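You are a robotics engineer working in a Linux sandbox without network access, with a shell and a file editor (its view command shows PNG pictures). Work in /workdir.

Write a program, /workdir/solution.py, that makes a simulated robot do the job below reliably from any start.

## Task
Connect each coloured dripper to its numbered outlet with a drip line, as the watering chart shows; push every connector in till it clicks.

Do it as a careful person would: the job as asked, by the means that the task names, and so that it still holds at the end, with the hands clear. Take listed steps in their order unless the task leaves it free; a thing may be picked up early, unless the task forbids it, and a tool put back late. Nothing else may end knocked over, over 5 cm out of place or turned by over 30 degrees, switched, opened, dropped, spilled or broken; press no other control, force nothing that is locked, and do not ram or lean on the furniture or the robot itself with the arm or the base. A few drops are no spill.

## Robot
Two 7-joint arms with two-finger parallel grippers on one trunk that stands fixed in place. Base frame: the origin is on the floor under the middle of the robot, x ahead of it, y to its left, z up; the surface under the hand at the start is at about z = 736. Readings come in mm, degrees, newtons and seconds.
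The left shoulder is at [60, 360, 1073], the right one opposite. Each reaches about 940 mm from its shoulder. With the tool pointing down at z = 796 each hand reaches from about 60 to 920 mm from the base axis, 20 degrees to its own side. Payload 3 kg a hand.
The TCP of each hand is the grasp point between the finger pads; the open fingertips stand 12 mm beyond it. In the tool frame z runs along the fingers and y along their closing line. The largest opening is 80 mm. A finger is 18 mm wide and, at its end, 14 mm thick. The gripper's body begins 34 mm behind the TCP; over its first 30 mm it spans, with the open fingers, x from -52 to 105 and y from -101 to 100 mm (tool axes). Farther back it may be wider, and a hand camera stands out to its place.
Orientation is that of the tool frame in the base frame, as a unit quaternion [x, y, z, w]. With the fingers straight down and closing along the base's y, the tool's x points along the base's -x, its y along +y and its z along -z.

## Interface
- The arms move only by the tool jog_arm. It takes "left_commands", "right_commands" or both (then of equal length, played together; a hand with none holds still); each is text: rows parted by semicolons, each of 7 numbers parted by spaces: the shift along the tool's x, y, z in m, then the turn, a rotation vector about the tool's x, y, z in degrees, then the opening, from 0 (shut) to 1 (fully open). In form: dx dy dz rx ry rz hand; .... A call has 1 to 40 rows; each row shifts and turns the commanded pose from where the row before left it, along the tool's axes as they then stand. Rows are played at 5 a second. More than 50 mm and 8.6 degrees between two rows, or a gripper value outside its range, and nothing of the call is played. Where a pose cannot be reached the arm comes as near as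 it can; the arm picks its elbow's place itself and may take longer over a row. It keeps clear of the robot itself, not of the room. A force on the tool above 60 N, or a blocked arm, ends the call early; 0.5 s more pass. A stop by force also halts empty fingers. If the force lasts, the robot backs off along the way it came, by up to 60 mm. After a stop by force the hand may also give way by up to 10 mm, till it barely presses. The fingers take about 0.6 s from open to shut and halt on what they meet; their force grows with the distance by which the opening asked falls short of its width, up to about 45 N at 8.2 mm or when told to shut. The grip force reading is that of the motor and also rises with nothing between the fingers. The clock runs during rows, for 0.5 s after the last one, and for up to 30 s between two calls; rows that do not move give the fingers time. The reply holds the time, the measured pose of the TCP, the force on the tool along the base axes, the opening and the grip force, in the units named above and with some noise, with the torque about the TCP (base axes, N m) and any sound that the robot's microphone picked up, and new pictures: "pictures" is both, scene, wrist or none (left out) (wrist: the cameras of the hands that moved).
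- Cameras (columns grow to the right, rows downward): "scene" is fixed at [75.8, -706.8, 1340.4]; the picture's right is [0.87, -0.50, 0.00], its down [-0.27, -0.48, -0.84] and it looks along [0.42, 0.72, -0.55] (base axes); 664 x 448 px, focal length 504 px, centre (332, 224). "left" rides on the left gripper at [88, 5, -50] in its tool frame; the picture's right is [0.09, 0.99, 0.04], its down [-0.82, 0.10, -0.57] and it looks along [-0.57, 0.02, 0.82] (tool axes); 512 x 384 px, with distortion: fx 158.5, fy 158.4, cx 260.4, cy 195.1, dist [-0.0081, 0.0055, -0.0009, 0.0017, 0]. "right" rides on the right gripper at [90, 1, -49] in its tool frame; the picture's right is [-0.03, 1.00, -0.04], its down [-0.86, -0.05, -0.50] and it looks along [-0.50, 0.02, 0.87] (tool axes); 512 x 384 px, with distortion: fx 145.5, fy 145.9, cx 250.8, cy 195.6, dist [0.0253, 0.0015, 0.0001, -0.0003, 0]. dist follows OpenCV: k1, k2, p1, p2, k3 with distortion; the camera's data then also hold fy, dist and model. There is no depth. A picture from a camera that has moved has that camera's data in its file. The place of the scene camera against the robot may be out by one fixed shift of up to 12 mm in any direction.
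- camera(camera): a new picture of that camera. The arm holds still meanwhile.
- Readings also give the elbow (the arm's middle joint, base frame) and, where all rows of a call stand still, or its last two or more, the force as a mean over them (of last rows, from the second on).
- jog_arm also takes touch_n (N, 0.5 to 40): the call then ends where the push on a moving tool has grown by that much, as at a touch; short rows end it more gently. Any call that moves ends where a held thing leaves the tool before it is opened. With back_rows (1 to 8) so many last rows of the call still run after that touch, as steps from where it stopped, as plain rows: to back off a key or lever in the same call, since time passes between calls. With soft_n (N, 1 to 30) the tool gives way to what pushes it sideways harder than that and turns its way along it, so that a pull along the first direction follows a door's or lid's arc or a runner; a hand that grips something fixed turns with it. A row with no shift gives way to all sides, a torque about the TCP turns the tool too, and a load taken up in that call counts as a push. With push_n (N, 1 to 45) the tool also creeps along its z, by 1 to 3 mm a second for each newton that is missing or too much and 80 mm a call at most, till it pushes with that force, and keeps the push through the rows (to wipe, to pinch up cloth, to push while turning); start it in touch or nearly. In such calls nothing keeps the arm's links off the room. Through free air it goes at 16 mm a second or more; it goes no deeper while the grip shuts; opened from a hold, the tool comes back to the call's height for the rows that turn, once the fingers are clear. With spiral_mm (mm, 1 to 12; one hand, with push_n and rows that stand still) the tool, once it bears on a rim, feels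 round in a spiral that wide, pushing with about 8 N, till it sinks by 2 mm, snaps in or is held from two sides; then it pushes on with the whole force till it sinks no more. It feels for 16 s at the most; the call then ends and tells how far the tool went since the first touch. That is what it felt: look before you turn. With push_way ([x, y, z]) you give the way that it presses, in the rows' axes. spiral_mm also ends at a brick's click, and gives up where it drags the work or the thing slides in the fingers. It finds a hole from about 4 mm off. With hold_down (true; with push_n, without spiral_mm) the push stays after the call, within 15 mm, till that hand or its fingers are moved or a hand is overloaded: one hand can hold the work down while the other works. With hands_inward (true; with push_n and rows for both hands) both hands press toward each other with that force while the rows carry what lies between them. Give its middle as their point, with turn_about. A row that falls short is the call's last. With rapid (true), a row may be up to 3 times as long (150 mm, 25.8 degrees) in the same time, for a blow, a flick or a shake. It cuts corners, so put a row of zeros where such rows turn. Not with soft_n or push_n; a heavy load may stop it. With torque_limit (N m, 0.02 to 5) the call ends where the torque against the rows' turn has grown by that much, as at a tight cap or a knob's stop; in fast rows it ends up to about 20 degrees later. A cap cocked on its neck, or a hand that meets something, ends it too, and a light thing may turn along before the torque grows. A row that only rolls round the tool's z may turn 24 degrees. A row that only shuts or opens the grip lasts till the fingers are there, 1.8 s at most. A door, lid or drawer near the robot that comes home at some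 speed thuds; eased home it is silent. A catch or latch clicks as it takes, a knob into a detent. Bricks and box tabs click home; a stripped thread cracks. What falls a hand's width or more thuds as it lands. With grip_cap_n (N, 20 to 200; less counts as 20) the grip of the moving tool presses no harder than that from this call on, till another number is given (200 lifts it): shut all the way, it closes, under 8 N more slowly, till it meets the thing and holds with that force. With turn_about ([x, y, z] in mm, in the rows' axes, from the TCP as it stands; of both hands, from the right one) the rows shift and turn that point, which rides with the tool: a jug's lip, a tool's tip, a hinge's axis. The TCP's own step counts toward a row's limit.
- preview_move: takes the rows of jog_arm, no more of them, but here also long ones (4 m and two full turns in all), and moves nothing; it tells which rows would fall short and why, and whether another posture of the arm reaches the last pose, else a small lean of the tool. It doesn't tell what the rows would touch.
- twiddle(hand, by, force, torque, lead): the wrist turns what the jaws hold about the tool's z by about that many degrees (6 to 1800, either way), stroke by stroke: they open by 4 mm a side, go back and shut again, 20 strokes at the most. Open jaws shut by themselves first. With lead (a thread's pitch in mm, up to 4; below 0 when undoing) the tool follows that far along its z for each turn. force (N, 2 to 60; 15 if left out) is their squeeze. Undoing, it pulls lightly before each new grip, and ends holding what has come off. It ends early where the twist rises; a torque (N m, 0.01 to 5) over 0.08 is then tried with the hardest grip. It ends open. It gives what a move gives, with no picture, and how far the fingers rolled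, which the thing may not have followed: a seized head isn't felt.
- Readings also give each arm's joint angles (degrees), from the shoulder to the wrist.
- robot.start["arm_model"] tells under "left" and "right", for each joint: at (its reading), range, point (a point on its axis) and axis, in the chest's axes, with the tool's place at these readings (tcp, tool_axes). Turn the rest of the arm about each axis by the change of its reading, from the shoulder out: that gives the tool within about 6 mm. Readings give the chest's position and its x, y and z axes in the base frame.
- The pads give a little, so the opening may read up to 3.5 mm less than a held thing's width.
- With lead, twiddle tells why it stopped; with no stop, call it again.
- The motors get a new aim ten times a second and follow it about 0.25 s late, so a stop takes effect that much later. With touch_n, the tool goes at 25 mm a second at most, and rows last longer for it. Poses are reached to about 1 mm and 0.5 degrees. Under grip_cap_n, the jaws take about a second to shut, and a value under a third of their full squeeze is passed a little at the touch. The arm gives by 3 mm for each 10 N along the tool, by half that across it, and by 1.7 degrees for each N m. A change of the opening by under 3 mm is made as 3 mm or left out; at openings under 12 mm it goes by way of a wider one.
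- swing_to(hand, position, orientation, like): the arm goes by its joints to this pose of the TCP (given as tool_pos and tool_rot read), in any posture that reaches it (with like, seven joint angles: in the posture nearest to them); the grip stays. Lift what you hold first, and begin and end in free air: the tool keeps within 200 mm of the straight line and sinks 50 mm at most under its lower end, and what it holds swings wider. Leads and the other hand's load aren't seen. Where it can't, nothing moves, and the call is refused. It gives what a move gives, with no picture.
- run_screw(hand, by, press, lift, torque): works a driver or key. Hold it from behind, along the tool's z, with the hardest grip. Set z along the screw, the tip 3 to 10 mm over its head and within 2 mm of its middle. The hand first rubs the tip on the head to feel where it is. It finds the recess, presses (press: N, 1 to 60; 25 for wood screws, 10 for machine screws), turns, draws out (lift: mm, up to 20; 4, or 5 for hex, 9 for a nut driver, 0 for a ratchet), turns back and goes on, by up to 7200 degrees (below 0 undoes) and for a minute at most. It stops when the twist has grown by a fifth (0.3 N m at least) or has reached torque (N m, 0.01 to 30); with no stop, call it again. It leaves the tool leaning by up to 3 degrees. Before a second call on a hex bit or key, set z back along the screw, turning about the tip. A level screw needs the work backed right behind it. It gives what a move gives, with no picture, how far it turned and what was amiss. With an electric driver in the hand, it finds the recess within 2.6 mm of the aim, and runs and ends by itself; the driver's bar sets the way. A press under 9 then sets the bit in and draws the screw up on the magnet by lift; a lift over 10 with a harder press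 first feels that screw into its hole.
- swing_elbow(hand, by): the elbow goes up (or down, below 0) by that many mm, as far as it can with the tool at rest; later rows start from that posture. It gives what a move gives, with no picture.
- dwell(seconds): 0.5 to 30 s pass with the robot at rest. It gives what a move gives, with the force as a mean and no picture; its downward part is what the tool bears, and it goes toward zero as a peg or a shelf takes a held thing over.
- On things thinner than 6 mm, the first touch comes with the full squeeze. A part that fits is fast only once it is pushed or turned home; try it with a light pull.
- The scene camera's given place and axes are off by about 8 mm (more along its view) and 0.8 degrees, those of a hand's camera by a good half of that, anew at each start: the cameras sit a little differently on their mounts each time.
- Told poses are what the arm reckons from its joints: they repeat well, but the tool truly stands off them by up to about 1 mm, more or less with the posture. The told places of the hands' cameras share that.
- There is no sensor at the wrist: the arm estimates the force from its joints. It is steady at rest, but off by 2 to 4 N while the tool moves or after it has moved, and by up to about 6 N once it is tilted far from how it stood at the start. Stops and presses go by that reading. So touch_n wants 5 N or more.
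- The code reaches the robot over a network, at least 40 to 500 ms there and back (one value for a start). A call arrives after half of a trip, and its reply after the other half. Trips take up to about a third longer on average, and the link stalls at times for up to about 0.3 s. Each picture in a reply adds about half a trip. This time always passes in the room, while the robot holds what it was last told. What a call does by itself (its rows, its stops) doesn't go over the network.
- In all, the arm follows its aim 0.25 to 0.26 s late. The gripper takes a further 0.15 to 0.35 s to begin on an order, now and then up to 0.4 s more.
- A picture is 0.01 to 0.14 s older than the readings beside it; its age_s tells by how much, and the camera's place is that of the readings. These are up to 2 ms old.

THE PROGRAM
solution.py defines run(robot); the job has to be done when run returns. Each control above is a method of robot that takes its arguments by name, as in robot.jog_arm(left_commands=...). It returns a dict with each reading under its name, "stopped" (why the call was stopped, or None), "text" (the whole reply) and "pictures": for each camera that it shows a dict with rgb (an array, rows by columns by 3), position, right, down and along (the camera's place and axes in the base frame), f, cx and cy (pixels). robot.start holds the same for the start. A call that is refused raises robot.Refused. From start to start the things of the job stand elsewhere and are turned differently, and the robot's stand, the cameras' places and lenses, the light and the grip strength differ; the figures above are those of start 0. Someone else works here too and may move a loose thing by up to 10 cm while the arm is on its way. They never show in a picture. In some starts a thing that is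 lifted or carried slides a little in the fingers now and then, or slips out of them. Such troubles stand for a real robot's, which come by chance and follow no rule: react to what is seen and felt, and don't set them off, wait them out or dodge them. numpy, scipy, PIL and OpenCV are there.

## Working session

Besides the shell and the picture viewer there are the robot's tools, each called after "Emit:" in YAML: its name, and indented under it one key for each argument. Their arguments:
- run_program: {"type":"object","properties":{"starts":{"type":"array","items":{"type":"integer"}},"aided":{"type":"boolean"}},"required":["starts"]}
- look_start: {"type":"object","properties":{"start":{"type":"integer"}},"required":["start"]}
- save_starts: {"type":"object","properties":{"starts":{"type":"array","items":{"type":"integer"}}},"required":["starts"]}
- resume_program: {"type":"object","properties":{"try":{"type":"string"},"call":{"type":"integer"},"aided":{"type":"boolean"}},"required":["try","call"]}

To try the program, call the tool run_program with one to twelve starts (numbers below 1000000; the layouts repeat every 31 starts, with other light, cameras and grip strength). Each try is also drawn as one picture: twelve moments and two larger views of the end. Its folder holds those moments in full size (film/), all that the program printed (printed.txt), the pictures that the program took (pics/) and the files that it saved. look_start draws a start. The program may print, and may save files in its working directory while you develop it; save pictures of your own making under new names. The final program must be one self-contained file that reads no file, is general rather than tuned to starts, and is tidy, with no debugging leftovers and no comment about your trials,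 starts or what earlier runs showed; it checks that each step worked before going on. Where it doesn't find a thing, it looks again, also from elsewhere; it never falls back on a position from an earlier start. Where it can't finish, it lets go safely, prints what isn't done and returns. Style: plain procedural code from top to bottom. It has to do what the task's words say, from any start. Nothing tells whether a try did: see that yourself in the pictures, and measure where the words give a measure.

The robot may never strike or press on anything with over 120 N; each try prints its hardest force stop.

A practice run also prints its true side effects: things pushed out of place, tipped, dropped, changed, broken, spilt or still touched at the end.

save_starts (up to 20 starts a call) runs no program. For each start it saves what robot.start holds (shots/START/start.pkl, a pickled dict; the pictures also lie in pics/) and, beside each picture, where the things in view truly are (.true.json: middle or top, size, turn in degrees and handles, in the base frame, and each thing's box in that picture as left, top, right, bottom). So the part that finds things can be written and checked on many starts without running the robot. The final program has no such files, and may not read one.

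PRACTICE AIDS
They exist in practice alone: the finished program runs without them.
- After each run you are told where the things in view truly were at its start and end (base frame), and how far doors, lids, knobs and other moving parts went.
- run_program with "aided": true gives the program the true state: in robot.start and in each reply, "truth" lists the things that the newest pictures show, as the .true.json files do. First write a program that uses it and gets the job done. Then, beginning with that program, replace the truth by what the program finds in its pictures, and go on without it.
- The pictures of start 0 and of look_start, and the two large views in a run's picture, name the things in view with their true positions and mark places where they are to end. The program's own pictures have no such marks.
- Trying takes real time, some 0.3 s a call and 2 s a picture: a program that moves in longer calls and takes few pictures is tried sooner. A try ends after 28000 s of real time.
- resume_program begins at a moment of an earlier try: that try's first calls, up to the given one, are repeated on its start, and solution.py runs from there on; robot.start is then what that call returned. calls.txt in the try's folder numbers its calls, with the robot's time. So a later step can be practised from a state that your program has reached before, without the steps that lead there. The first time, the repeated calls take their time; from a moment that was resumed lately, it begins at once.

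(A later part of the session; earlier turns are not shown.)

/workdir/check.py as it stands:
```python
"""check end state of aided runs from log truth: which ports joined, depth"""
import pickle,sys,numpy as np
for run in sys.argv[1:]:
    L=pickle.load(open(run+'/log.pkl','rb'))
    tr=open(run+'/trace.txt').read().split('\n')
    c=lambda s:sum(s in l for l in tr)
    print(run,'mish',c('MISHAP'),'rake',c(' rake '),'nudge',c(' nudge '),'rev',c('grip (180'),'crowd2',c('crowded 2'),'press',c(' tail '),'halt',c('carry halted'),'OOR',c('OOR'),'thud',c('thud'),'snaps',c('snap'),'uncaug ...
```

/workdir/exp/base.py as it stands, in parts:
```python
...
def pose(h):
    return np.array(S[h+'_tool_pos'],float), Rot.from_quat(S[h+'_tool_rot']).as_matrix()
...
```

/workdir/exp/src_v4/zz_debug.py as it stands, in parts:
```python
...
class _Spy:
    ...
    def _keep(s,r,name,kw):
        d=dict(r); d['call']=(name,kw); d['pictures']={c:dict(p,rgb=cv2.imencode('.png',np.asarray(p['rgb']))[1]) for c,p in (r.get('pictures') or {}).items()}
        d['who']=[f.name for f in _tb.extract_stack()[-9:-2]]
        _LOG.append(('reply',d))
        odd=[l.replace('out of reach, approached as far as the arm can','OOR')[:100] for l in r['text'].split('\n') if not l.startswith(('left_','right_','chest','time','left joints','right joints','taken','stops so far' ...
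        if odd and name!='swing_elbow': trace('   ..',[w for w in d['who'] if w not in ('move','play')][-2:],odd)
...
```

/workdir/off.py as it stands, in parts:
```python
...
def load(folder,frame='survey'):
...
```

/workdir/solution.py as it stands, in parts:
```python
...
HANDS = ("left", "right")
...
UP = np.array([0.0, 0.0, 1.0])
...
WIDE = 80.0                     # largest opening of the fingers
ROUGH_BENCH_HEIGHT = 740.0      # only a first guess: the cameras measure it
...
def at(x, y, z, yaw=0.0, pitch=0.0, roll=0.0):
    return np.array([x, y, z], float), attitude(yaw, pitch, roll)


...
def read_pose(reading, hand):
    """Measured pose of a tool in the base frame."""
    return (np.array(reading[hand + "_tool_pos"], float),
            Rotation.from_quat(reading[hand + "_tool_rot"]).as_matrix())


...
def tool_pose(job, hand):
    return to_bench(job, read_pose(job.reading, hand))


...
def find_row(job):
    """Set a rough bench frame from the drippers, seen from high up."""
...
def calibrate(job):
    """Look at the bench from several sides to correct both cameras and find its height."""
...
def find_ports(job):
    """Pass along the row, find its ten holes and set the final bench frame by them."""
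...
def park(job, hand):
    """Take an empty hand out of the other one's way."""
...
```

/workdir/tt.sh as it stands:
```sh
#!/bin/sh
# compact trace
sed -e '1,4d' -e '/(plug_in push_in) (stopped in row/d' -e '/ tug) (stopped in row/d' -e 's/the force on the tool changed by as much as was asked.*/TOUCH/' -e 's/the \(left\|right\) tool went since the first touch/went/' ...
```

```bash
cd /workdir; python3 check.py runs/024*; ./tt.sh runs/024_start122 180 | sed -n '1,8p'; ./tt.sh runs/024_start122 180 | sed -n '/===== green/,/ tug /p'; echo; ./tt.sh runs/024_start82 180 | sed -n '/===== yellow/,/ tug /p;/===== white/,$p'
```

```text
runs/024_start122 mish 3 rake 6 nudge 0 rev 5 crowd2 5 press 1 halt 0 OOR 1 thud 0 snaps 10 uncaught 0  t1660.6 real 1862.46 cpu 61.29 pics 239
runs/024_start51 mish 0 rake 4 nudge 0 rev 1 crowd2 1 press 1 halt 0 OOR 2 thud 0 snaps 10 uncaught 0  t1406.5 real 1762.38 cpu 49.52 pics 173
runs/024_start82 mish 6 rake 8 nudge 4 rev 3 crowd2 5 press 0 halt 0 OOR 9 thud 0 snaps 7 uncaught 0  t1656.0 real 2045.81 cpu 89.53 pics 219
runs/024_start91 mish 1 rake 5 nudge 0 rev 1 crowd2 1 press 0 halt 0 OOR 2 thud 0 snaps 10 uncaught 0  t1424.6 real 1687.08 cpu 59.53 pics 190
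#22 t48.1 parked left [ 12. 7. -9. 132. 1. 41. -10.]
#27 t57.6 parked right [ 6. -15. -43. 154. -16. 38. -12.]
#32 t66.0 haul right [-215. 19.3 4. ] 30
#35 t74.1 down [0.1 0.5 0.2] [-0.8 -0.7 1.1]
#36 t75.5 pinched 3.00
#37 t84.2 lifted 3.00 [-164.6 -30.8 149.7]
#48 t107.4 survey right ([-249 -118 7 -84 89] [-22 -62 7 -89 90] [-195 -101 8 -106 89] [ -25 -313 8 -77 90] [-148 -345 7 -107 89])
#48 t107.4 rake right [-22.2 -62.4 7.5] -89.08 at -16.08 55.41 room 4.50
#466 t1162.8 ===== green
#471 t1171.0 survey right ([-50 -61 7 -80 86])
#471 t1171.0 ranked ((-254 None False -61))
#471 t1171.0 rake right [-50.3 -61.2 7.4] -79.67 at -47.85 -4.51 room 6.00
#474 t1180.2 down [ 0.5 -0.4 -0.5] [-0.3 -0.3 0.9]
#484 t1198.0 survey right ([-139 -61 7 -96 85])
#484 t1198.0 ranked ((206 None False -60))
#484 t1198.0 rake right [-139.1 -60.9 7.4] -96.49 at -118.28 -23.23 room 9.00
#487 t1207.5 .. (rake touch_down) (stopped in row 8 (right hand): TOUCH
#487 t1207.5 down [2. 0. 3.4] [ 0.3 -0.4 1.9]
#488 t1209.4 .. (take rake) (stopped in row 6 (right hand): TOUCH
#497 t1225.0 survey right ([-154 -62 8 -103 87])
#497 t1225.0 ranked ((-94 (180 0) False -62))
#501 t1233.3 survey right ([-154 -63 7 -103 88])
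#504 t1241.3 grasp right [-153.6 -62.5 6.7 -103.9 2.2 90.2] crowded 2 grip (180 0) (TRUE [ 0.3 -0.6 1.2])
#507 t1246.8 .. (take grasp) (stopped in row 4 (right hand): TOUCH
#507 t1246.8 down [ 0.9 0.6 10.8] [0.3 0.8 3.3] [ 11. 25. 20. 142. -31. 16. -6.]
#507 t1246.8 MISHAP green the fingers did not get down beside the connector
#512 t1256.8 parked right [-22. -11. -14. 154. -4. 37. -21.]
#517 t1265.8 survey right ([-154 -63 8 -104 87])
#517 t1265.8 ranked ((-294 (180 0) False -63))
#521 t1274.7 survey right ([-155 -64 7 -103 87])
#524 t1284.5 grasp right [-154.1 -62.9 7.3 -105.2 1.8 90. ] crowded 2 grip (180 0) (TRUE [ 0. -1.4 0.6])
#527 t1290.2 .. (take grasp) (stopped in row 4 (right hand): TOUCH
#527 t1290.2 down [ 0.2 0.5 10. ] [ 1.3 -0.4 2.8] [ 17. 24. 15. 143. -23. 15. -10.]
#527 t1290.2 MISHAP green the fingers did not get down beside the connector
#532 t1301.1 parked right [-15. -12. -21. 154. -7. 37. -19.]
#537 t1309.5 survey right ([-155 -63 8 -105 87])
#537 t1309.5 ranked ((-444 (180 0) False -62))
#541 t1317.5 survey right ([-155 -63 7 -104 87])
#544 t1328.2 grasp right [-154.5 -63. 7.2 -105.8 2.1 89.9] crowded 2 grip (180 0) (TRUE [ 0.4 -1.2 0.7])
#547 t1333.7 .. (take grasp) (stopped in row 4 (right hand): TOUCH
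#547 t1333.7 down [ 0.8 1. 10. ] [1.4 0.6 2.7] [ 22. 23. 11. 143. -18. 14. -14.]
#547 t1333.7 MISHAP green the fingers did not get down beside the connector
#552 t1344.1 parked right [-11. -12. -26. 154. -8. 37. -18.]
#557 t1353.8 survey right ([-155 -63 8 -106 87])
#557 t1353.8 ranked ((-444 None False -63))
#557 t1353.8 rake right [-155.4 -63.1 7.7] -106.14 at -126.04 -26.71 room 9.00
#560 t1362.3 .. (rake touch_down) (stopped in row 7 (right hand): TOUCH
#560 t1362.3 down [1.1 0.5 4.2] [0.5 0.2 2.1]
#570 t1379.5 survey right ([-203 -58 8 -126 92])
#570 t1379.5 ranked ((56 (180 0) False -58))
#574 t1386.9 survey right ([-203 -58 8 -127 92])
#577 t1393.8 grasp right [-203. -58. 7.4 -125.9 0.3 93.3] crowded 2 grip (180 0) (TRUE [-0.2 -0.9 0.5])
#580 t1399.8 down [ 0.4 0.3 -0. ] [-0.6 0.9 0.3] [ 30. 22. 7. 148. -16. 10. 10.]
#581 t1401.2 shut 14.40 37.20
#582 t1403.9 spot [-165. -374.1 4. ] room 45.12 worth 19.31
#593 t1437.3 survey right ([-166 -375 8 -89 89] [-103 160 8 81 85])
#593 t1437.3 ranked ((-42 (0 19) False -374) (-308 (0 19) False 159))
#596 t1447.3 grasp right [-165.8 -374.5 7.5 -87.7 -2.2 91.5] crowded 0 grip (0 19) (TRUE [ 0.4 -1.2 0.4])
#599 t1453.3 down [ 0.1 -0.1 0.3] [-0.3 0.8 0.7] [-125. -24. 138. 168. 20. 1. 95.]
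#600 t1454.8 shut 14.80 37.40
#603 t1461.5 spot [-113. -409.9 4. ] room 40.00 worth 34.13
#617 t1522.2 laid right [-109. -16. 142. 130. -18. 23. 26.]
#619 t1527.4 in hand right [-0. -0. -0.2] 2.94 1.00 14.80 (TRUE [1.5 0.8 0.8])
#619 t1527.4 tilt 0 16.06
#622 t1535.7 .. (insert push) (went: [5.7, -1.0, 0.2] heard: snap stopped in row 14 (right hand): it sank and bears again, or is held from two sides
#622 t1535.7 pushed [-17.3 -0.4 7.9] [-2. 0.5 0.4] 14.80
#625 t1541.7 seen in 3 [0.] (TRUE [ 0.6 -0.5 0.5])
#630 t1551.0 survey right ([-110 -426 8 -82 91])
#630 t1551.0 ranked ((-471 (0 19) False -425))
#633 t1558.5 grasp right [-109.1 -425.6 7.4 -81.9 -2.8 91.7] crowded 0 grip (0 19) (TRUE [ 0.1 -0.9 0.5])
#636 t1564.7 down [ 0. 0. -0.3] [-0.4 0.7 0.1] [-140. -28. 144. 160. 35. 0. 66.]
#637 t1566.1 shut 14.40 36.90
#642 t1580.0 tug right True 498.33 ([ 2.5 -0.5 -1.2] [ 0.4 5.5 -0.9])

#221 t454.5 ===== yellow
#226 t462.8 survey right ([ -66 -315 8 -61 90] [-214 -149 7 -62 90] [ -67 -94 8 -106 90] [ -70 -359 9 -78 90] [ -1 151 8 86 86])
#226 t462.8 ranked ((-318 None False -314) (-247 (0 19) False -149) (-193 None False -93) (-199 None False -358) (-662 None False 151))
#226 t462.8 rake right [-67.4 -93.8 8.2] -105.51 at -39.13 -57.17 room 9.00
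#229 t474.7 down [-0.2 0.5 0. ] [1.8 1. 1.6]
#239 t492.9 survey right ([ -69 -310 8 -58 91] [-129 -97 8 -88 89] [ -74 -355 9 -80 89] [-214 -150 6 -62 89] [-17 134 10 53 88])
#239 t492.9 ranked ((-317 None False -310) (165 (0 19) False -97) (-198 None False -355) (-247 (0 19) False -149) (-666 None False 134))
#242 t504.3 grasp right [-129.3 -97.2 7.7 -89. -1.5 90.9] crowded 2 grip (0 19) (TRUE [ 0.1 0.4 -0.7])
#245 t510.3 .. (take grasp) (stopped in row 6 (right hand): TOUCH
#245 t510.3 down [0.3 0.5 3.3] [ 0.4 -0.4 3.7] [-78. -37. 129. 150. 44. 26. 100.]
#245 t510.3 MISHAP yellow the fingers did not get down beside the connector
#250 t520.4 parked right [-58. -4. 21. 147. 2. 37. -40.]
#255 t528.2 survey right ([ -70 -310 8 -57 91] [ -75 -356 9 -81 90] [-129 -97 8 -88 90] [-214 -149 7 -62 89] [-18 136 9 52 87])
#255 t528.2 ranked ((-317 None False -310) (-198 None False -355) (-184 (0 19) False -96) (-247 (0 19) False -149) (-665 None False 136))
#258 t540.3 grasp right [-129.4 -96.9 7.5 -89.1 -1.2 91.2] crowded 2 grip (0 19) (TRUE [ 0.2 0.2 -0.6])
#261 t546.1 .. (take grasp) (stopped in row 6 (right hand): TOUCH
#261 t546.1 down [ 0.1 -0.2 3.6] [-0.2 -0.2 3.8] [107. 41. -54. 149. 50. 29. 96.]
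#261 t546.1 MISHAP yellow the fingers did not get down beside the connector
#266 t556.4 parked right [ 104. 5. -141. 147. 5. 37. -42.]
#268 t564.4 unwound right [ -2. -41. 0. 149. 0. 72. -2.]
#274 t575.1 survey right ([ -71 -310 8 -56 90] [-129 -97 8 -89 90] [-214 -149 7 -62 90] [ -76 -356 8 -81 90] [-19 137 9 52 88])
#274 t575.1 ranked ((-287 (0 24) False -310) (-334 (0 19) False -96) (-247 (0 19) False -149) (-198 None False -355) (-665 None False 137))
#274 t575.1 rake right [ -76.1 -356. 8.4] -80.65 at -65.34 -318.57 room 9.00
#276 t583.8 .. (rake touch_down) (stopped in row 10 (right hand): TOUCH
#276 t583.8 down [ 1.1 0.9 13.7] [-0.1 0.5 3.4]
#277 t585.7 .. (take rake) (stopped in row 6 (right hand): TOUCH
#286 t600.1 survey right ([ -76 -313 8 -56 91] [-127 -97 8 -89 90] [-214 -150 7 -62 89] [ -80 -356 9 -82 90] [-20 140 9 52 88])
#286 t600.1 ranked ((-288 (0 24) False -313) (-334 (0 19) False -97) (-247 (0 19) False -149) (-149 None False -356) (-664 None False 140))
#286 t600.1 rake right [ -79.7 -356.4 8.6] -81.50 at -68.97 -319.21 room 9.00
#288 t609.0 .. (rake touch_down) (stopped in row 10 (right hand): TOUCH
#288 t609.0 down [ 0.4 0.4 14.2] [ 1. -0.4 4.6]
#289 t610.9 .. (take rake) (stopped in row 6 (right hand): TOUCH
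#298 t625.2 survey right ([-214 -149 7 -62 90] [-127 -97 8 -88 90] [ -84 -310 7 -52 91] [ -92 -357 8 -87 90] [-21 144 9 54 88])
#298 t625.2 ranked ((-247 (0 19) False -149) (-334 (0 19) False -97) (-287 (0 19) False -309) (-149 None False -356) (-663 None False 143))
#298 t625.2 rake right [ -91.7 -356.5 8.2] -87.44 at -78.28 -318.74 room 9.00
#300 t635.2 .. (rake touch_down) (stopped in row 10 (right hand): TOUCH
#300 t635.2 down [ 1.6 -0.1 13.6] [ 1.3 -0.8 2.5]
#301 t637.2 .. (take rake) (stopped in row 7 (right hand): TOUCH
#310 t651.2 survey right ([-127 -97 8 -88 90] [ -90 -310 7 -53 91] [-214 -149 7 -62 90] [ -97 -356 8 -87 90] [-22 144 9 54 88])
#310 t651.2 ranked ((-334 (0 19) False -96) (-287 (0 19) False -310) (-247 (0 19) False -149) (-149 None False -356) (-533 None False 144))
#310 t651.2 rake right [ -97.1 -356.4 8.1] -86.67 at -83.76 -318.62 room 9.00
#312 t660.3 .. (rake touch_down) (stopped in row 10 (right hand): TOUCH
#312 t660.3 down [ 0.1 0.2 13.3] [0.9 1.2 3.8]
#313 t662.3 .. (take rake) (stopped in row 7 (right hand): TOUCH
#322 t676.5 survey right ([ -92 -320 8 -54 91] [-215 -149 7 -62 89] [ -98 -357 8 -84 90] [-127 -97 8 -88 90] [-23 144 9 53 88])
#322 t676.5 ranked ((-289 (0 19) False -319) (-247 (0 19) False -149) (-299 None False -357) (-174 (0 19) False -96) (-534 None False 143))
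#325 t686.3 grasp right [-127. -97.2 7.6 -89.3 -1.1 91.8] crowded 2 grip (0 19) (TRUE [ 0.9 0.4 -0.7])
#328 t692.1 down [ 0.1 0.1 -0. ] [-1.4 -0.8 4.1] [101. 38. -50. 150. 43. 25. 101.]
#329 t693.8 shut 14.40 22.20
#330 t696.3 spot [-162. -322.1 4. ] room 45.18 worth 27.85
#341 t725.0 survey right ([ -92 -319 8 -54 91] [-215 -149 7 -62 89] [-163 -323 8 -90 90] [ -98 -357 8 -84 90] [-23 145 9 52 89])
#341 t725.0 ranked ((-289 (0 19) False -319) (-247 (0 19) False -149) (129 (0 19) False -323) (-499 None False -357) (-663 None False 144))
#344 t736.1 .. (take grasp) (right hand OOR: row 12 (row 12: joint 4, 7 at its end (1 is at the shoulder); short by 6.0 mm and 7.)
#344 t736.1 MISHAP yellow a connector is out of reach
#349 t744.8 parked right [ 15. -6. -53. 147. -8. 37. -32.]
#354 t754.2 survey right ([ -92 -319 8 -54 91] [-214 -149 7 -62 90] [-162 -323 8 -90 90] [ -98 -357 9 -84 89] [-23 145 9 51 89])
#354 t754.2 ranked ((-289 (0 19) False -319) (-247 (0 19) False -149) (-220 (0 19) False -323) (-499 None False -357) (-533 None False 144))
#357 t767.9 grasp right [-162.9 -323. 7.5 -88.8 -1.9 90.5] crowded 0 grip (0 19) (TRUE [ 0.1 -0.3 -0.6])
#360 t774.8 down [-0.2 0.1 -0.1] [-0.6 -0.9 1.6] [-103. -38. 136. 161. 90. 12. 35.]
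#361 t776.3 shut 14.80 22.30
#364 t783.3 spot [-172. 98.9 4. ] room 26.87 worth 18.30
#378 t846.8 laid right [ 18. -5. -34. 165. -1. 9. 25.]
#383 t852.9 survey left ([-178 97 8 95 86] [-142 205 8 99 88])
#383 t852.9 ranked ((-300 (180 0) False 96))
#389 t861.2 survey left ([-26 147 8 49 88] [-213 378 7 115 89] [-179 97 7 92 89] [-142 206 7 99 88])
#396 t873.9 grasp left [-179. 96.7 7.1 94.1 5.7 91.8] crowded 0 grip (180 0) (TRUE [ 0.1 0.2 -0.1])
#399 t880.0 down [0.6 0.7 0.1] [-1.7 0.7 -3.4] [ 42. 24. 6. 148. -19. 8. -19.]
#400 t881.4 shut 14.80 21.90
#401 t884.1 spot [-153. 410. 4.] room 45.49 worth 18.80
#425 t928.7 survey left ([-213 378 8 114 89] [-153 410 8 83 89])
#425 t928.7 ranked ((-1311 (0 19) False 378) (192 (0 19) False 409))
#433 t940.0 grasp left [-152.9 409.9 7. 82. -1.6 91.3] crowded 0 grip (0 19) (TRUE [ 0.8 0.7 -0.1])
#436 t946.9 down [ 0.5 0. -0. ] [-1.2 -1. -1.6] [-115. -27. 151. 166. 56. -2. 64.]
#437 t948.3 shut 14.80 22.20
#446 t963.5 tug left True 494.03 ([-2.8 -1.7 -3.1] [1.6 2.4 1.4])
#652 t1375.8 ===== white
#653 t1377.6 .. (survey look_down) (hardest press of base, trunk or arm so far: 41 N)
#654 t1379.2 .. (survey look_down) (hardest press of base, trunk or arm so far: 41 N)
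#655 t1380.7 .. (survey look_down) (hardest press of base, trunk or arm so far: 41 N)
#656 t1382.2 .. (survey look_down) (hardest press of base, trunk or arm so far: 41 N)
#657 t1383.8 .. (survey look_down) (hardest press of base, trunk or arm so far: 41 N)
#657 t1383.8 survey right ([ -93 -321 8 -55 91] [-100 -358 8 -85 90] [-26 147 11 51 89])
#657 t1383.8 ranked ((-253 (0 19) False -320) (-162 None False -357) (-496 None False 147))
#657 t1383.8 rake right [ -99.6 -357.8 8. ] -85.17 at -87.31 -320.31 room 9.00
#658 t1390.9 .. (rake touch_down) (hardest press of base, trunk or arm so far: 41 N)
#659 t1393.5 .. (rake touch_down) (hardest press of base, trunk or arm so far: 41 N stopped in row 10 (right hand): the force on the tool passed its limit at 64 N (the readings are
#659 t1393.5 down [ 0.9 -0.2 13.9] [0.1 0.2 3.1]
#660 t1395.4 .. (take rake) (hardest press of base, trunk or arm so far: 41 N stopped in row 6 (right hand): TOUCH
#661 t1396.7 .. (take rake) (hardest press of base, trunk or arm so far: 41 N)
#662 t1398.2 .. (rake withdraw) (hardest press of base, trunk or arm so far: 41 N)
#663 t1399.7 .. (rake withdraw) (hardest press of base, trunk or arm so far: 41 N)
#665 t1403.1 .. (survey look_down) (hardest press of base, trunk or arm so far: 41 N)
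#666 t1404.6 .. (survey look_down) (hardest press of base, trunk or arm so far: 41 N)
#667 t1406.2 .. (survey look_down) (hardest press of base, trunk or arm so far: 41 N)
#668 t1407.7 .. (survey look_down) (hardest press of base, trunk or arm so far: 41 N)
#669 t1409.2 .. (survey look_down) (hardest press of base, trunk or arm so far: 41 N)
#669 t1409.2 survey right ([-108 -358 8 -90 58] [ -99 -328 8 -62 85] [-29 153 10 55 90])
#669 t1409.2 ranked ((-192 None True -357) (-235 None True -328) (-365 None False 152))
#669 t1409.2 nudge right [ -74.3 -363.8 17.7] [-102.6 -309.8 17.7]
#670 t1414.7 .. (nudge touch_down) (hardest press of base, trunk or arm so far: 41 N)
#671 t1417.4 .. (nudge touch_down) (hardest press of base, trunk or arm so far: 41 N)
#672 t1419.6 .. (nudge touch_down) (hardest press of base, trunk or arm so far: 41 N)
#672 t1419.6 down [-0.1 0.8 -0.5] [-0.4 -1.4 1.8]
#673 t1423.1 .. (take nudge) (hardest press of base, trunk or arm so far: 41 N)
#674 t1424.8 .. (nudge withdraw) (hardest press of base, trunk or arm so far: 41 N)
#675 t1426.5 .. (nudge withdraw) (hardest press of base, trunk or arm so far: 41 N)
#677 t1429.8 .. (survey look_down) (hardest press of base, trunk or arm so far: 41 N)
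#678 t1431.4 .. (survey look_down) (hardest press of base, trunk or arm so far: 41 N)
#679 t1432.9 .. (survey look_down) (hardest press of base, trunk or arm so far: 41 N)
#680 t1434.5 .. (survey look_down) (hardest press of base, trunk or arm so far: 41 N)
#681 t1436.0 .. (survey look_down) (hardest press of base, trunk or arm so far: 41 N)
#681 t1436.0 survey right ([-131 -304 7 -44 90] [-141 -357 8 -89 89] [-30 155 10 55 89])
#681 t1436.0 ranked ((-249 (0 19) False -303) (97 (0 19) False -357) (-364 None False 154))
#682 t1440.5 .. (grasp look_down) (hardest press of base, trunk or arm so far: 41 N)
#683 t1441.8 .. (grasp look_down) (hardest press of base, trunk or arm so far: 41 N)
#684 t1448.1 .. (take grasp) (hardest press of base, trunk or arm so far: 41 N)
#684 t1448.1 grasp right [-141.2 -357. 7.4 -88.1 -1.1 90.1] crowded 0 grip (0 19) (TRUE [ 0.9 -0.6 -0.4])
#685 t1451.7 .. (take grasp) (hardest press of base, trunk or arm so far: 41 N)
#686 t1453.4 .. (take grasp) (hardest press of base, trunk or arm so far: 41 N)
#687 t1455.3 .. (take grasp) (hardest press of base, trunk or arm so far: 41 N)
#687 t1455.3 down [ 0.2 0.3 -0.1] [-0.2 -1. 2.1] [ 87. 56. -55. 158. 96. 30. 29.]
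#688 t1457.1 .. (grasp set_fingers) (hardest press of base, trunk or arm so far: 41 N)
#688 t1457.1 shut 15.20 21.40
#689 t1459.8 .. (grasp carry) (hardest press of base, trunk or arm so far: 41 N)
#690 t1462.6 .. (take carry) (hardest press of base, trunk or arm so far: 41 N)
#691 t1464.6 spot [-165. -329.8 4. ] room 9.00 worth 7.83
#692 t1473.0 .. (lift_clear carry) (hardest press of base, trunk or arm so far: 41 N)
#694 t1483.3 .. (lift_clear carry) (hardest press of base, trunk or arm so far: 41 N)
#696 t1493.5 .. (lift_clear carry) (hardest press of base, trunk or arm so far: 41 N)
#698 t1505.8 .. (lay_out carry) (hardest press of base, trunk or arm so far: 41 N)
#700 t1512.1 .. (plug_in_alone lay_out) (hardest press of base, trunk or arm so far: 41 N)
#702 t1519.3 .. (plug_in_alone lay_out) (hardest press of base, trunk or arm so far: 41 N)
#704 t1526.6 .. (plug_in_alone lay_out) (hardest press of base, trunk or arm so far: 41 N)
#705 t1529.0 laid right [109. 12. -60. 141. -20. 19. 32.]
#706 t1534.1 .. (insert carry) (hardest press of base, trunk or arm so far: 41 N)
#707 t1534.1 in hand right [-0. 0. 0.4] 2.78 1.00 15.20 (TRUE [ 1. 0.3 -0.2])
#707 t1534.1 tilt 0 16.18
#708 t1536.1 .. (insert carry) (hardest press of base, trunk or arm so far: 41 N)
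#709 t1537.7 .. (insert carry) (hardest press of base, trunk or arm so far: 41 N)
#710 t1542.8 .. (insert push) (went: [8.6, -0.2, 0.6] heard: snap hardest press of base, trunk or arm so far: 41 N stopped in row 14 (right hand): it sank and bears again, or is he
#710 t1542.8 pushed [-16.4 79.6 8.1] [-0. -0.5 0.4] 15.20
#711 t1544.7 .. (let_go set_fingers) (hardest press of base, trunk or arm so far: 41 N)
#712 t1546.9 .. (insert let_go) (hardest press of base, trunk or arm so far: 41 N)
#713 t1548.6 .. (gap_at look_down) (hardest press of base, trunk or arm so far: 41 N)
#713 t1548.6 seen in 1 [-0.8] (TRUE [-0.5 -0.3 -0.3])
#714 t1550.1 .. (plug_in_alone withdraw) (hardest press of base, trunk or arm so far: 41 N)
#715 t1551.3 .. (plug_in_alone withdraw) (hardest press of base, trunk or arm so far: 41 N)
#717 t1555.2 .. (survey look_down) (hardest press of base, trunk or arm so far: 41 N)
#718 t1556.7 .. (survey look_down) (hardest press of base, trunk or arm so far: 41 N)
#718 t1556.7 survey right ([-161 -341 8 -91 84])
#718 t1556.7 ranked ((-334 (0 19) False -340))
#719 t1559.2 .. (grasp look_down) (hardest press of base, trunk or arm so far: 41 N)
#720 t1560.6 .. (grasp look_down) (hardest press of base, trunk or arm so far: 41 N)
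#721 t1566.7 .. (take grasp) (hardest press of base, trunk or arm so far: 41 N)
#721 t1566.7 grasp right [-161.1 -340.3 7.5 -89.6 -1.3 86.4] crowded 0 grip (0 19) (TRUE [ 0.1 -0. -0.5])
#722 t1572.2 .. (take grasp) (hardest press of base, trunk or arm so far: 41 N)
#723 t1574.0 .. (take grasp) (hardest press of base, trunk or arm so far: 41 N stopped in row 5 (right hand): TOUCH
#723 t1574.0 down [-0.3 -0. 13.2] [ 0.4 -0.9 0.8] [ 67. 31. -40. 164. 80. 4. 38.]
#723 t1574.0 MISHAP white the fingers did not get down beside the connector
#724 t1575.7 .. (park withdraw) (hardest press of base, trunk or arm so far: 41 N)
#725 t1578.9 .. (park withdraw) (hardest press of base, trunk or arm so far: 41 N)
#727 t1582.2 .. (lay_down park) (hardest press of base, trunk or arm so far: 41 N)
#728 t1583.2 parked right [ 105. 5. -142. 147. 5. 37. -42.]
#729 t1585.9 .. (park unwind) (hardest press of base, trunk or arm so far: 41 N)
#730 t1591.4 .. (park unwind) (hardest press of base, trunk or arm so far: 41 N)
#730 t1591.4 unwound right [ -2. -42. 0. 150. 0. 72. -2.]
#731 t1594.0 .. (lay_down park) (hardest press of base, trunk or arm so far: 41 N)
#732 t1595.9 .. (survey look_down) (hardest press of base, trunk or arm so far: 41 N)
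#733 t1597.4 .. (survey look_down) (hardest press of base, trunk or arm so far: 41 N)
#733 t1597.4 survey right ([-146 -338 8 -74 68] [-158 -349 8 -61 57])
#733 t1597.4 ranked ((-582 None True -337) (-594 None True -348))
#733 t1597.4 nudge right [-141.5 -388.8 17.7] [-173.2 -331.8 17.7]
#734 t1600.9 .. (nudge touch_down) (hardest press of base, trunk or arm so far: 41 N)
#735 t1603.7 .. (nudge touch_down) (hardest press of base, trunk or arm so far: 41 N)
#736 t1606.0 .. (nudge touch_down) (hardest press of base, trunk or arm so far: 41 N)
#736 t1606.0 down [-0.3 0. 0.3] [-0. -2.5 1.7]
#737 t1609.7 .. (take nudge) (hardest press of base, trunk or arm so far: 41 N)
#738 t1613.0 .. (nudge withdraw) (hardest press of base, trunk or arm so far: 41 N)
#739 t1614.6 .. (nudge withdraw) (hardest press of base, trunk or arm so far: 41 N)
#741 t1616.6 .. (survey look_down) (right hand OOR: row 1 (row 1: joint 5, 6 at its end (1 is at the shoulder); short by 20.0 mm and 7.0 hardest press of base, trunk or arm so far:
#742 t1617.6 .. (look_down unwind) (right hand OOR: row 1 (row 1: joint 5, 6 at its end (1 is at the shoulder); short by 33.0 mm and 0.0 hardest press of base, trunk or arm so far:
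#743 t1622.7 .. (look_down unwind) (hardest press of base, trunk or arm so far: 41 N)
#743 t1622.7 unwound right [ -2. -42. 0. 150. 0. 72. -3.]
#744 t1624.7 .. (survey look_down) (hardest press of base, trunk or arm so far: 41 N)
#745 t1626.4 .. (survey look_down) (hardest press of base, trunk or arm so far: 41 N)
#745 t1626.4 survey right ([-189 -310 8 -94 90] [-164 -305 8 -119 91])
#745 t1626.4 ranked ((-1239 None True -310) (-1203 None True -305))
#745 t1626.4 nudge right [-197.2 -352.6 17.7] [-192. -285.1 17.7]
#746 t1630.3 .. (nudge touch_down) (right hand OOR: row 4 (row 4: joint 4 at its end (1 is at the shoulder); short by 7.0 mm and 2.0 deg hardest press of base, trunk or arm so far:
#747 t1631.8 .. (touch_down withdraw) (hardest press of base, trunk or arm so far: 41 N)
#748 t1633.4 .. (touch_down withdraw) (hardest press of base, trunk or arm so far: 41 N)
#749 t1636.4 MISHAP white a place on the bench is out of reach
#750 t1637.6 .. (park withdraw) (hardest press of base, trunk or arm so far: 41 N)
#751 t1638.7 .. (park withdraw) (hardest press of base, trunk or arm so far: 41 N)
#753 t1641.7 .. (lay_down park) (hardest press of base, trunk or arm so far: 41 N)
#754 t1642.6 parked right [-30. -4. -7. 147. -1. 36. -37.]
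#755 t1644.7 .. (survey look_down) (hardest press of base, trunk or arm so far: 41 N)
#756 t1646.2 .. (survey look_down) (hardest press of base, trunk or arm so far: 41 N)
#756 t1646.2 survey right ([-189 -310 8 -94 91] [-164 -305 8 -119 91])
#756 t1646.2 ranked ((-599 None True -310) (-355 None True -305))
#756 t1646.2 nudge right [-196.9 -352.9 17.7] [-192. -285.3 17.7]
#757 t1651.2 .. (nudge touch_down) (right hand OOR: row 4 (row 4: joint 4 at its end (1 is at the shoulder); short by 6.0 mm and 1.0 deg hardest press of base, trunk or arm so far:
#758 t1652.7 .. (touch_down withdraw) (hardest press of base, trunk or arm so far: 41 N)
#759 t1653.7 .. (touch_down withdraw) (hardest press of base, trunk or arm so far: 41 N)
#760 t1656.0 MISHAP white a place on the bench is out of reach
#760 t1656.0 real 2045.81 cpu 89.53 pics 219
```

```bash
cd /workdir && grep -l "hardest press\|leant" runs/*/trace.txt; ./tt.sh runs/024_start82 250 | grep -B8 -A1 -m1 "hardest press"; n=$(grep -m1 "hardest press" runs/024_start82/trace.txt | sed 's/#\([0-9]*\).*/\1/'); python3 calls.py runs/024_start82 $((n-4)) $((n+2)) j; python3 - <<E
import pickle,numpy as np,re
L=pickle.load(open('runs/024_start82/log.pkl','rb'))
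log=[r for k,r in L if k=='reply']
m=[r[1] for k,r in L if k=='mark'][-1]
O,A=m['origin'],m['axes']
last=None
for n,r in enumerate(log):
    g=re.search('so far: (\d+) N',r['text'])
    if g and g.group(1)!=last: last=g.group(1); print(n,last)
for n in range($n-3,$n+3):
    r=log[n]; print(n,r['call'][0],[((np.array(r[h+k])-O)@A).round() for h in('left','right') for k in('_elbow','_tool_pos')])
print(log[$n]['text'])
E
sed -i "s/'stops so far','every row'))\]/'stops so far','every row')) and not (l.startswith('hardest press') and any(l in o for o in _OUT))]/" src/zz_debug.py
```

```text
runs/019_start34/trace.txt
runs/024_start82/trace.txt
#587 t1252.2 shut 15.20 22.10
#597 t1269.0 tug left True 500.55 ([-1.6 -5.1 -2. ] [0.1 4.8 1.6])
#608 t1292.3 in hand left [-0. 0. 0.2] 2.29 1.00 15.20 (TRUE [ 0.9 -0.2 -0.4])
#608 t1292.3 tilt 0 16.57
#611 t1300.6 .. (insert push) (went: [6.5, 0.1, 0.2] heard: snap stopped in row 14 (left hand): it sank and bears again, or is held from two sides
#611 t1300.6 pushed [-16.6 185.7 8.4] [-5.8 -0.4 -0.3] 15.20
#614 t1306.0 seen in blue [1.8] (TRUE [-0.3 -0.6 0. ])
#623 t1317.2 parked left [-156. 22. 159. 165. -13. 37. 16.]
#627 t1321.8 .. (park unwind) (the left upper arm leant on something, up to 47 N hardest press of base, trunk or arm so far: 41 N)
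#629 t1323.8 .. (park unwind) (hardest press of base, trunk or arm so far: 41 N)
623 1317.2 raise_elbow l 0 t [-89.7 390.2 190.8] [-0.2 -0.1  0.1] err [0. 0. 0.] 0.0 F [-1.8  1.1 -2.3] o 79.5  [-156   22  159  165  -13   37   16]
624 1318.2 raise_elbow l 0 t [-89.7 390.2 190.7] [-0.2 -0.1  0.1] err [ 0.   0.  -0.1] 0.0 F [-1.8  1.  -2.5] o 79.5  [-156   22  159  165  -13   37   16]
625 1319.5 unwind l 3 t [-99.8 344.6 285.6] [-0.2  0.1  0.2] err [ 0.  -0.3  0.2] 0.2 F [ 0.3  1.2 -2.7] o 79.5  [-139   37  153  158  -19   58   30]
626 1320.6 raise_elbow l 0 t [-99.7 344.8 285.3] [-0.2 -0.1  0.1] err [ 0.1  0.2 -0.3] 0.3 F [-0.9  1.3 -1. ] o 79.5  [-144   36  158  158  -15   57   27]
627 1321.8 unwind l 3 t [-110.5  298.1  380.7] [0.1 0.  0.3] err [-0.8 -1.3  0.7] 0.4 F [-0.7  1.5 -2.5] o 79.5  [-125   43  153  146  -19   74   40]
628 1322.9 raise_elbow l 0 t [-110.1  298.8  379.6] [0.2 0.  0.1] err [ 0.4  0.7 -1.1] 0.3 F [-0.7  2.5 -2.5] o 79.5  [-131   41  157  147  -16   73   37]
629 1323.8 unwind l 1 t [-110.1  299.   379.9] [0.2 0.  0.1] err [0.  0.2 0.3] 0.0 F [-0.9  0.5 -1.4] o 79.5  [-131   41  157  147  -16   73   37]
627 41
624 swing_elbow [array([-461.,  478.,  658.]), array([-90., 390., 191.]), array([-347., -228.,  643.]), array([ -95., -240.,   79.])]
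625 jog_arm [array([-505.,  551.,  632.]), array([-100.,  345.,  286.]), array([-347., -228.,  643.]), array([ -95., -240.,   80.])]
626 swing_elbow [array([-513.,  530.,  637.]), array([-100.,  345.,  285.]), array([-347., -228.,  643.]), array([ -95., -240.,   80.])]
627 jog_arm [array([-492.,  589.,  617.]), array([-111.,  298.,  381.]), array([-347., -229.,  643.]), array([ -95., -241.,   80.])]
628 swing_elbow [array([-505.,  570.,  624.]), array([-110.,  299.,  380.]), array([-347., -228.,  643.]), array([ -95., -240.,   80.])]
629 jog_arm [array([-505.,  570.,  623.]), array([-110.,  299.,  380.]), array([-347., -228.,  643.]), array([ -95., -240.,   80.])]
time: 1321.8
left_tool_pos: [382.9, 229.0, 1117.7]
left_tool_rot: [-0.007, 1.0, 0.003, 0.0]
left_wrist_force: [-0.7, 1.5, -2.5]
left_moment: [-0.2, -0.18, -0.04]
left_opening: 79.5
left_gripper_force: 0.1
left_joint angles: [-124.9, 43.1, 152.6, 146.4, -19.3, 74.4, 40.5]
left_elbow: [-2.0, 515.0, 1354.1]
right_tool_pos: [404.4, -309.7, 816.6]
right_tool_rot: [0.295, 0.956, -0.001, -0.001]
right_wrist_force: [0.4, -1.3, 1.4]
right_moment: [0.16, -0.08, 0.0]
right_opening: 15.2
right_gripper_force: 22.0
right_joint angles: [-109.9, -7.3, 125.2, 163.6, 25.3, 13.7, 25.2]
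right_elbow: [153.0, -300.9, 1380.0]
left joints allow a turn about the tool's z of: [290.0, -80.0]
the left upper arm leant on something, up to 47 N
chest position: [-0.6, -1.9, 1073.0]
chest axes: [[1.0, 0.0001, 0.0006], [-0.0001, 1.0, 0.0018], [-0.0006, -0.0018, 1.0]]
hardest press of base, trunk or arm so far: 41 N
stops so far: 1<stdin>:8: SyntaxWarning: invalid escape sequence '\d'
```

```bash
cd /workdir && ls exp; cat src/[a-y]_*.py > solution.py; cat >> solution.py <<'E'
def run(robot):
    job = SimpleNamespace(
        robot=robot, reading=dict(robot.start, pictures={}), origin=ROUGH_BENCH_HEIGHT * UP, axes=np.eye(3),
        aim={h: read_pose(robot.start, h) for h in HANDS}, opening=dict.fromkeys(HANDS, WIDE),
        mount={h: np.zeros(6) for h in HANDS}, gain={}, held=dict.fromkeys(HANDS),
        last_seen=dict.fromkeys(HANDS), clicks=0, ports={}, chart={}, goal={}, plugged=set(), clicked=set())
    find_row(job); calibrate(job); find_ports(job)
    for h in HANDS: park(job,h)
    def sw(hand,pose):
        try:
            job.reading = robot.swing_to(hand=hand, position=list(job.origin + job.axes @ pose[0]), like=robot.start[hand + "_joint angles"],
                orientation=list(Rotation.from_matrix(job.axes @ pose[1]).as_quat()))
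            job.aim[hand] = read_pose(job.reading, hand)
            print(pose[0],'went',tool_pose(job,hand)[0].round(),job.reading['stopped'],job.reading['text'].split('\n')[-4:])
        except robot.Refused as e: print(pose[0],'refused',e)
    sw('right',at(-100,-285,130))
    sw('right',at(105,-285,150))
    sw('right',at(-100,-285,230))
    sw('left',at(-100,560,250))
E
cat src/zz_debug.py >> solution.py
```

```text
base.py
e1.py
e2.py
e3.py
e4.py
e5.py
elbow.py
press.py
src_v1
src_v2
src_v3
src_v4
```

Emit:
run_program:
  starts: [82]
  aided: true

```text
start 82: the program ran to its end; ended at 90 s after 48 calls; force stops 1, the hardest at 135 N; side effects: none; picture: runs/025_start82/film.png
truly, at the start (base frame, mm): drip line middle [286.0, 42.0, 739.0]; line connector middle [286.0, -219.0, 744.0], turned -151.0 degrees; drip line middle [443.0, -207.0, 760.0]; line connector middle [589.0, -94.0, 797.0], turned 63.0 degrees; line connector middle [406.0, -453.0, 744.0], turned -5.0 degrees; drip line middle [445.0, 112.0, 739.0]; line connector middle [397.0, 378.0, 744.0], turned 8.0 degrees; line connector middle [472.0, -155.0, 744.0], turned 178.0 degrees; drip line middle [409.0, -115.0, 740.0]; line connector middle [339.0, 145.0, 744.0], turned 14.0 degrees; line connector middle [472.0, -377.0, 744.0], turned -166.0 degrees; drip line middle [460.0, 56.0, 742.0]; line connector middle [474.0, 324.0, 744.0], turned -2.0 degrees; line connector middle [387.0, -196.0, 745.0], turned 152.0 degrees; potted aster middle [600.0, -363.0, 823.0], turned -103.0 degrees; potted aster middle [603.0, -247.0, 838.0], turned -113.0 degrees
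truly, at the end (base frame, mm): drip line middle [286.0, 42.0, 739.0]; line connector middle [286.0, -219.0, 744.0], turned -151.0 degrees; drip line middle [443.0, -207.0, 760.0]; line connector middle [589.0, -94.0, 797.0], turned 63.0 degrees; line connector middle [406.0, -453.0, 744.0], turned -5.0 degrees; drip line middle [445.0, 112.0, 739.0]; line connector middle [472.0, -155.0, 744.0], turned 178.0 degrees; drip line middle [409.0, -115.0, 740.0]; line connector middle [339.0, 145.0, 744.0], turned 14.0 degrees; line connector middle [472.0, -377.0, 744.0], turned -166.0 degrees; drip line middle [460.0, 56.0, 742.0]; line connector middle [387.0, -196.0, 745.0], turned 152.0 degrees; potted aster middle [600.0, -363.0, 823.0], turned -103.0 degrees; potted aster middle [604.0, 324.0, 823.0], turned -132.0 degrees; potted aster middle [606.0, -245.0, 838.0], turned -112.0 degrees; potted aster middle [602.0, 219.0, 824.0], turned -79.0 degrees
[-100. -285.  130.] went [-100. -285.  130.] None ['right_joint angles: [-29.8, -10.8, 35.1, 166.7, 16.6, 22.9, -11.2]', 'right_elbow: [89.9, -322.0, 1396.1]', 'chest position: [-0.1, 0.0, 1072.9]', 'chest axes: [[1.0, 0.0, 0.0], [0.0, 1.0, 0.0], [0.0, 0.0, 1.0]]']
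[ 105. -285.  150.] went [ 105. -285.  150.] None ['right_joint angles: [11.4, 15.9, -10.4, 128.2, 4.9, 36.3, -3.1]', 'right_elbow: [224.0, -341.8, 1355.1]', 'chest position: [-0.1, 0.0, 1072.9]', 'chest axes: [[1.0, 0.0001, 0.0], [-0.0001, 1.0, 0.0], [0.0, 0.0, 1.0]]']
[-100. -285.  230.] went [-100. -285.  230.] None ['right_joint angles: [-30.4, -32.8, 34.9, 162.7, 24.5, 47.8, -17.7]', 'right_elbow: [-15.0, -262.2, 1375.0]', 'chest position: [-0.1, 0.1, 1072.9]', 'chest axes: [[1.0, -0.0001, -0.0001], [0.0001, 1.0, 0.0], [0.0001, 0.0, 1.0]]']
[-100.  560.  250.] went [-86. 500. 233.] stopped (left hand): the force on the tool passed its limit at 135 N (the readings are from after the stop); the commanded pose is now the measured one ['chest position: [0.0, -0.2, 1072.9]', 'chest axes: [[1.0, 0.0001, -0.0001], [-0.0001, 1.0, 0.0003], [0.0001, -0.0003, 1.0]]', 'stops so far: 1, the hardest at 135 N', 'stopped (left hand): the force on the tool passed its limit at 135 N (the readings are from after the stop); the commanded pose is now the measured one']
```

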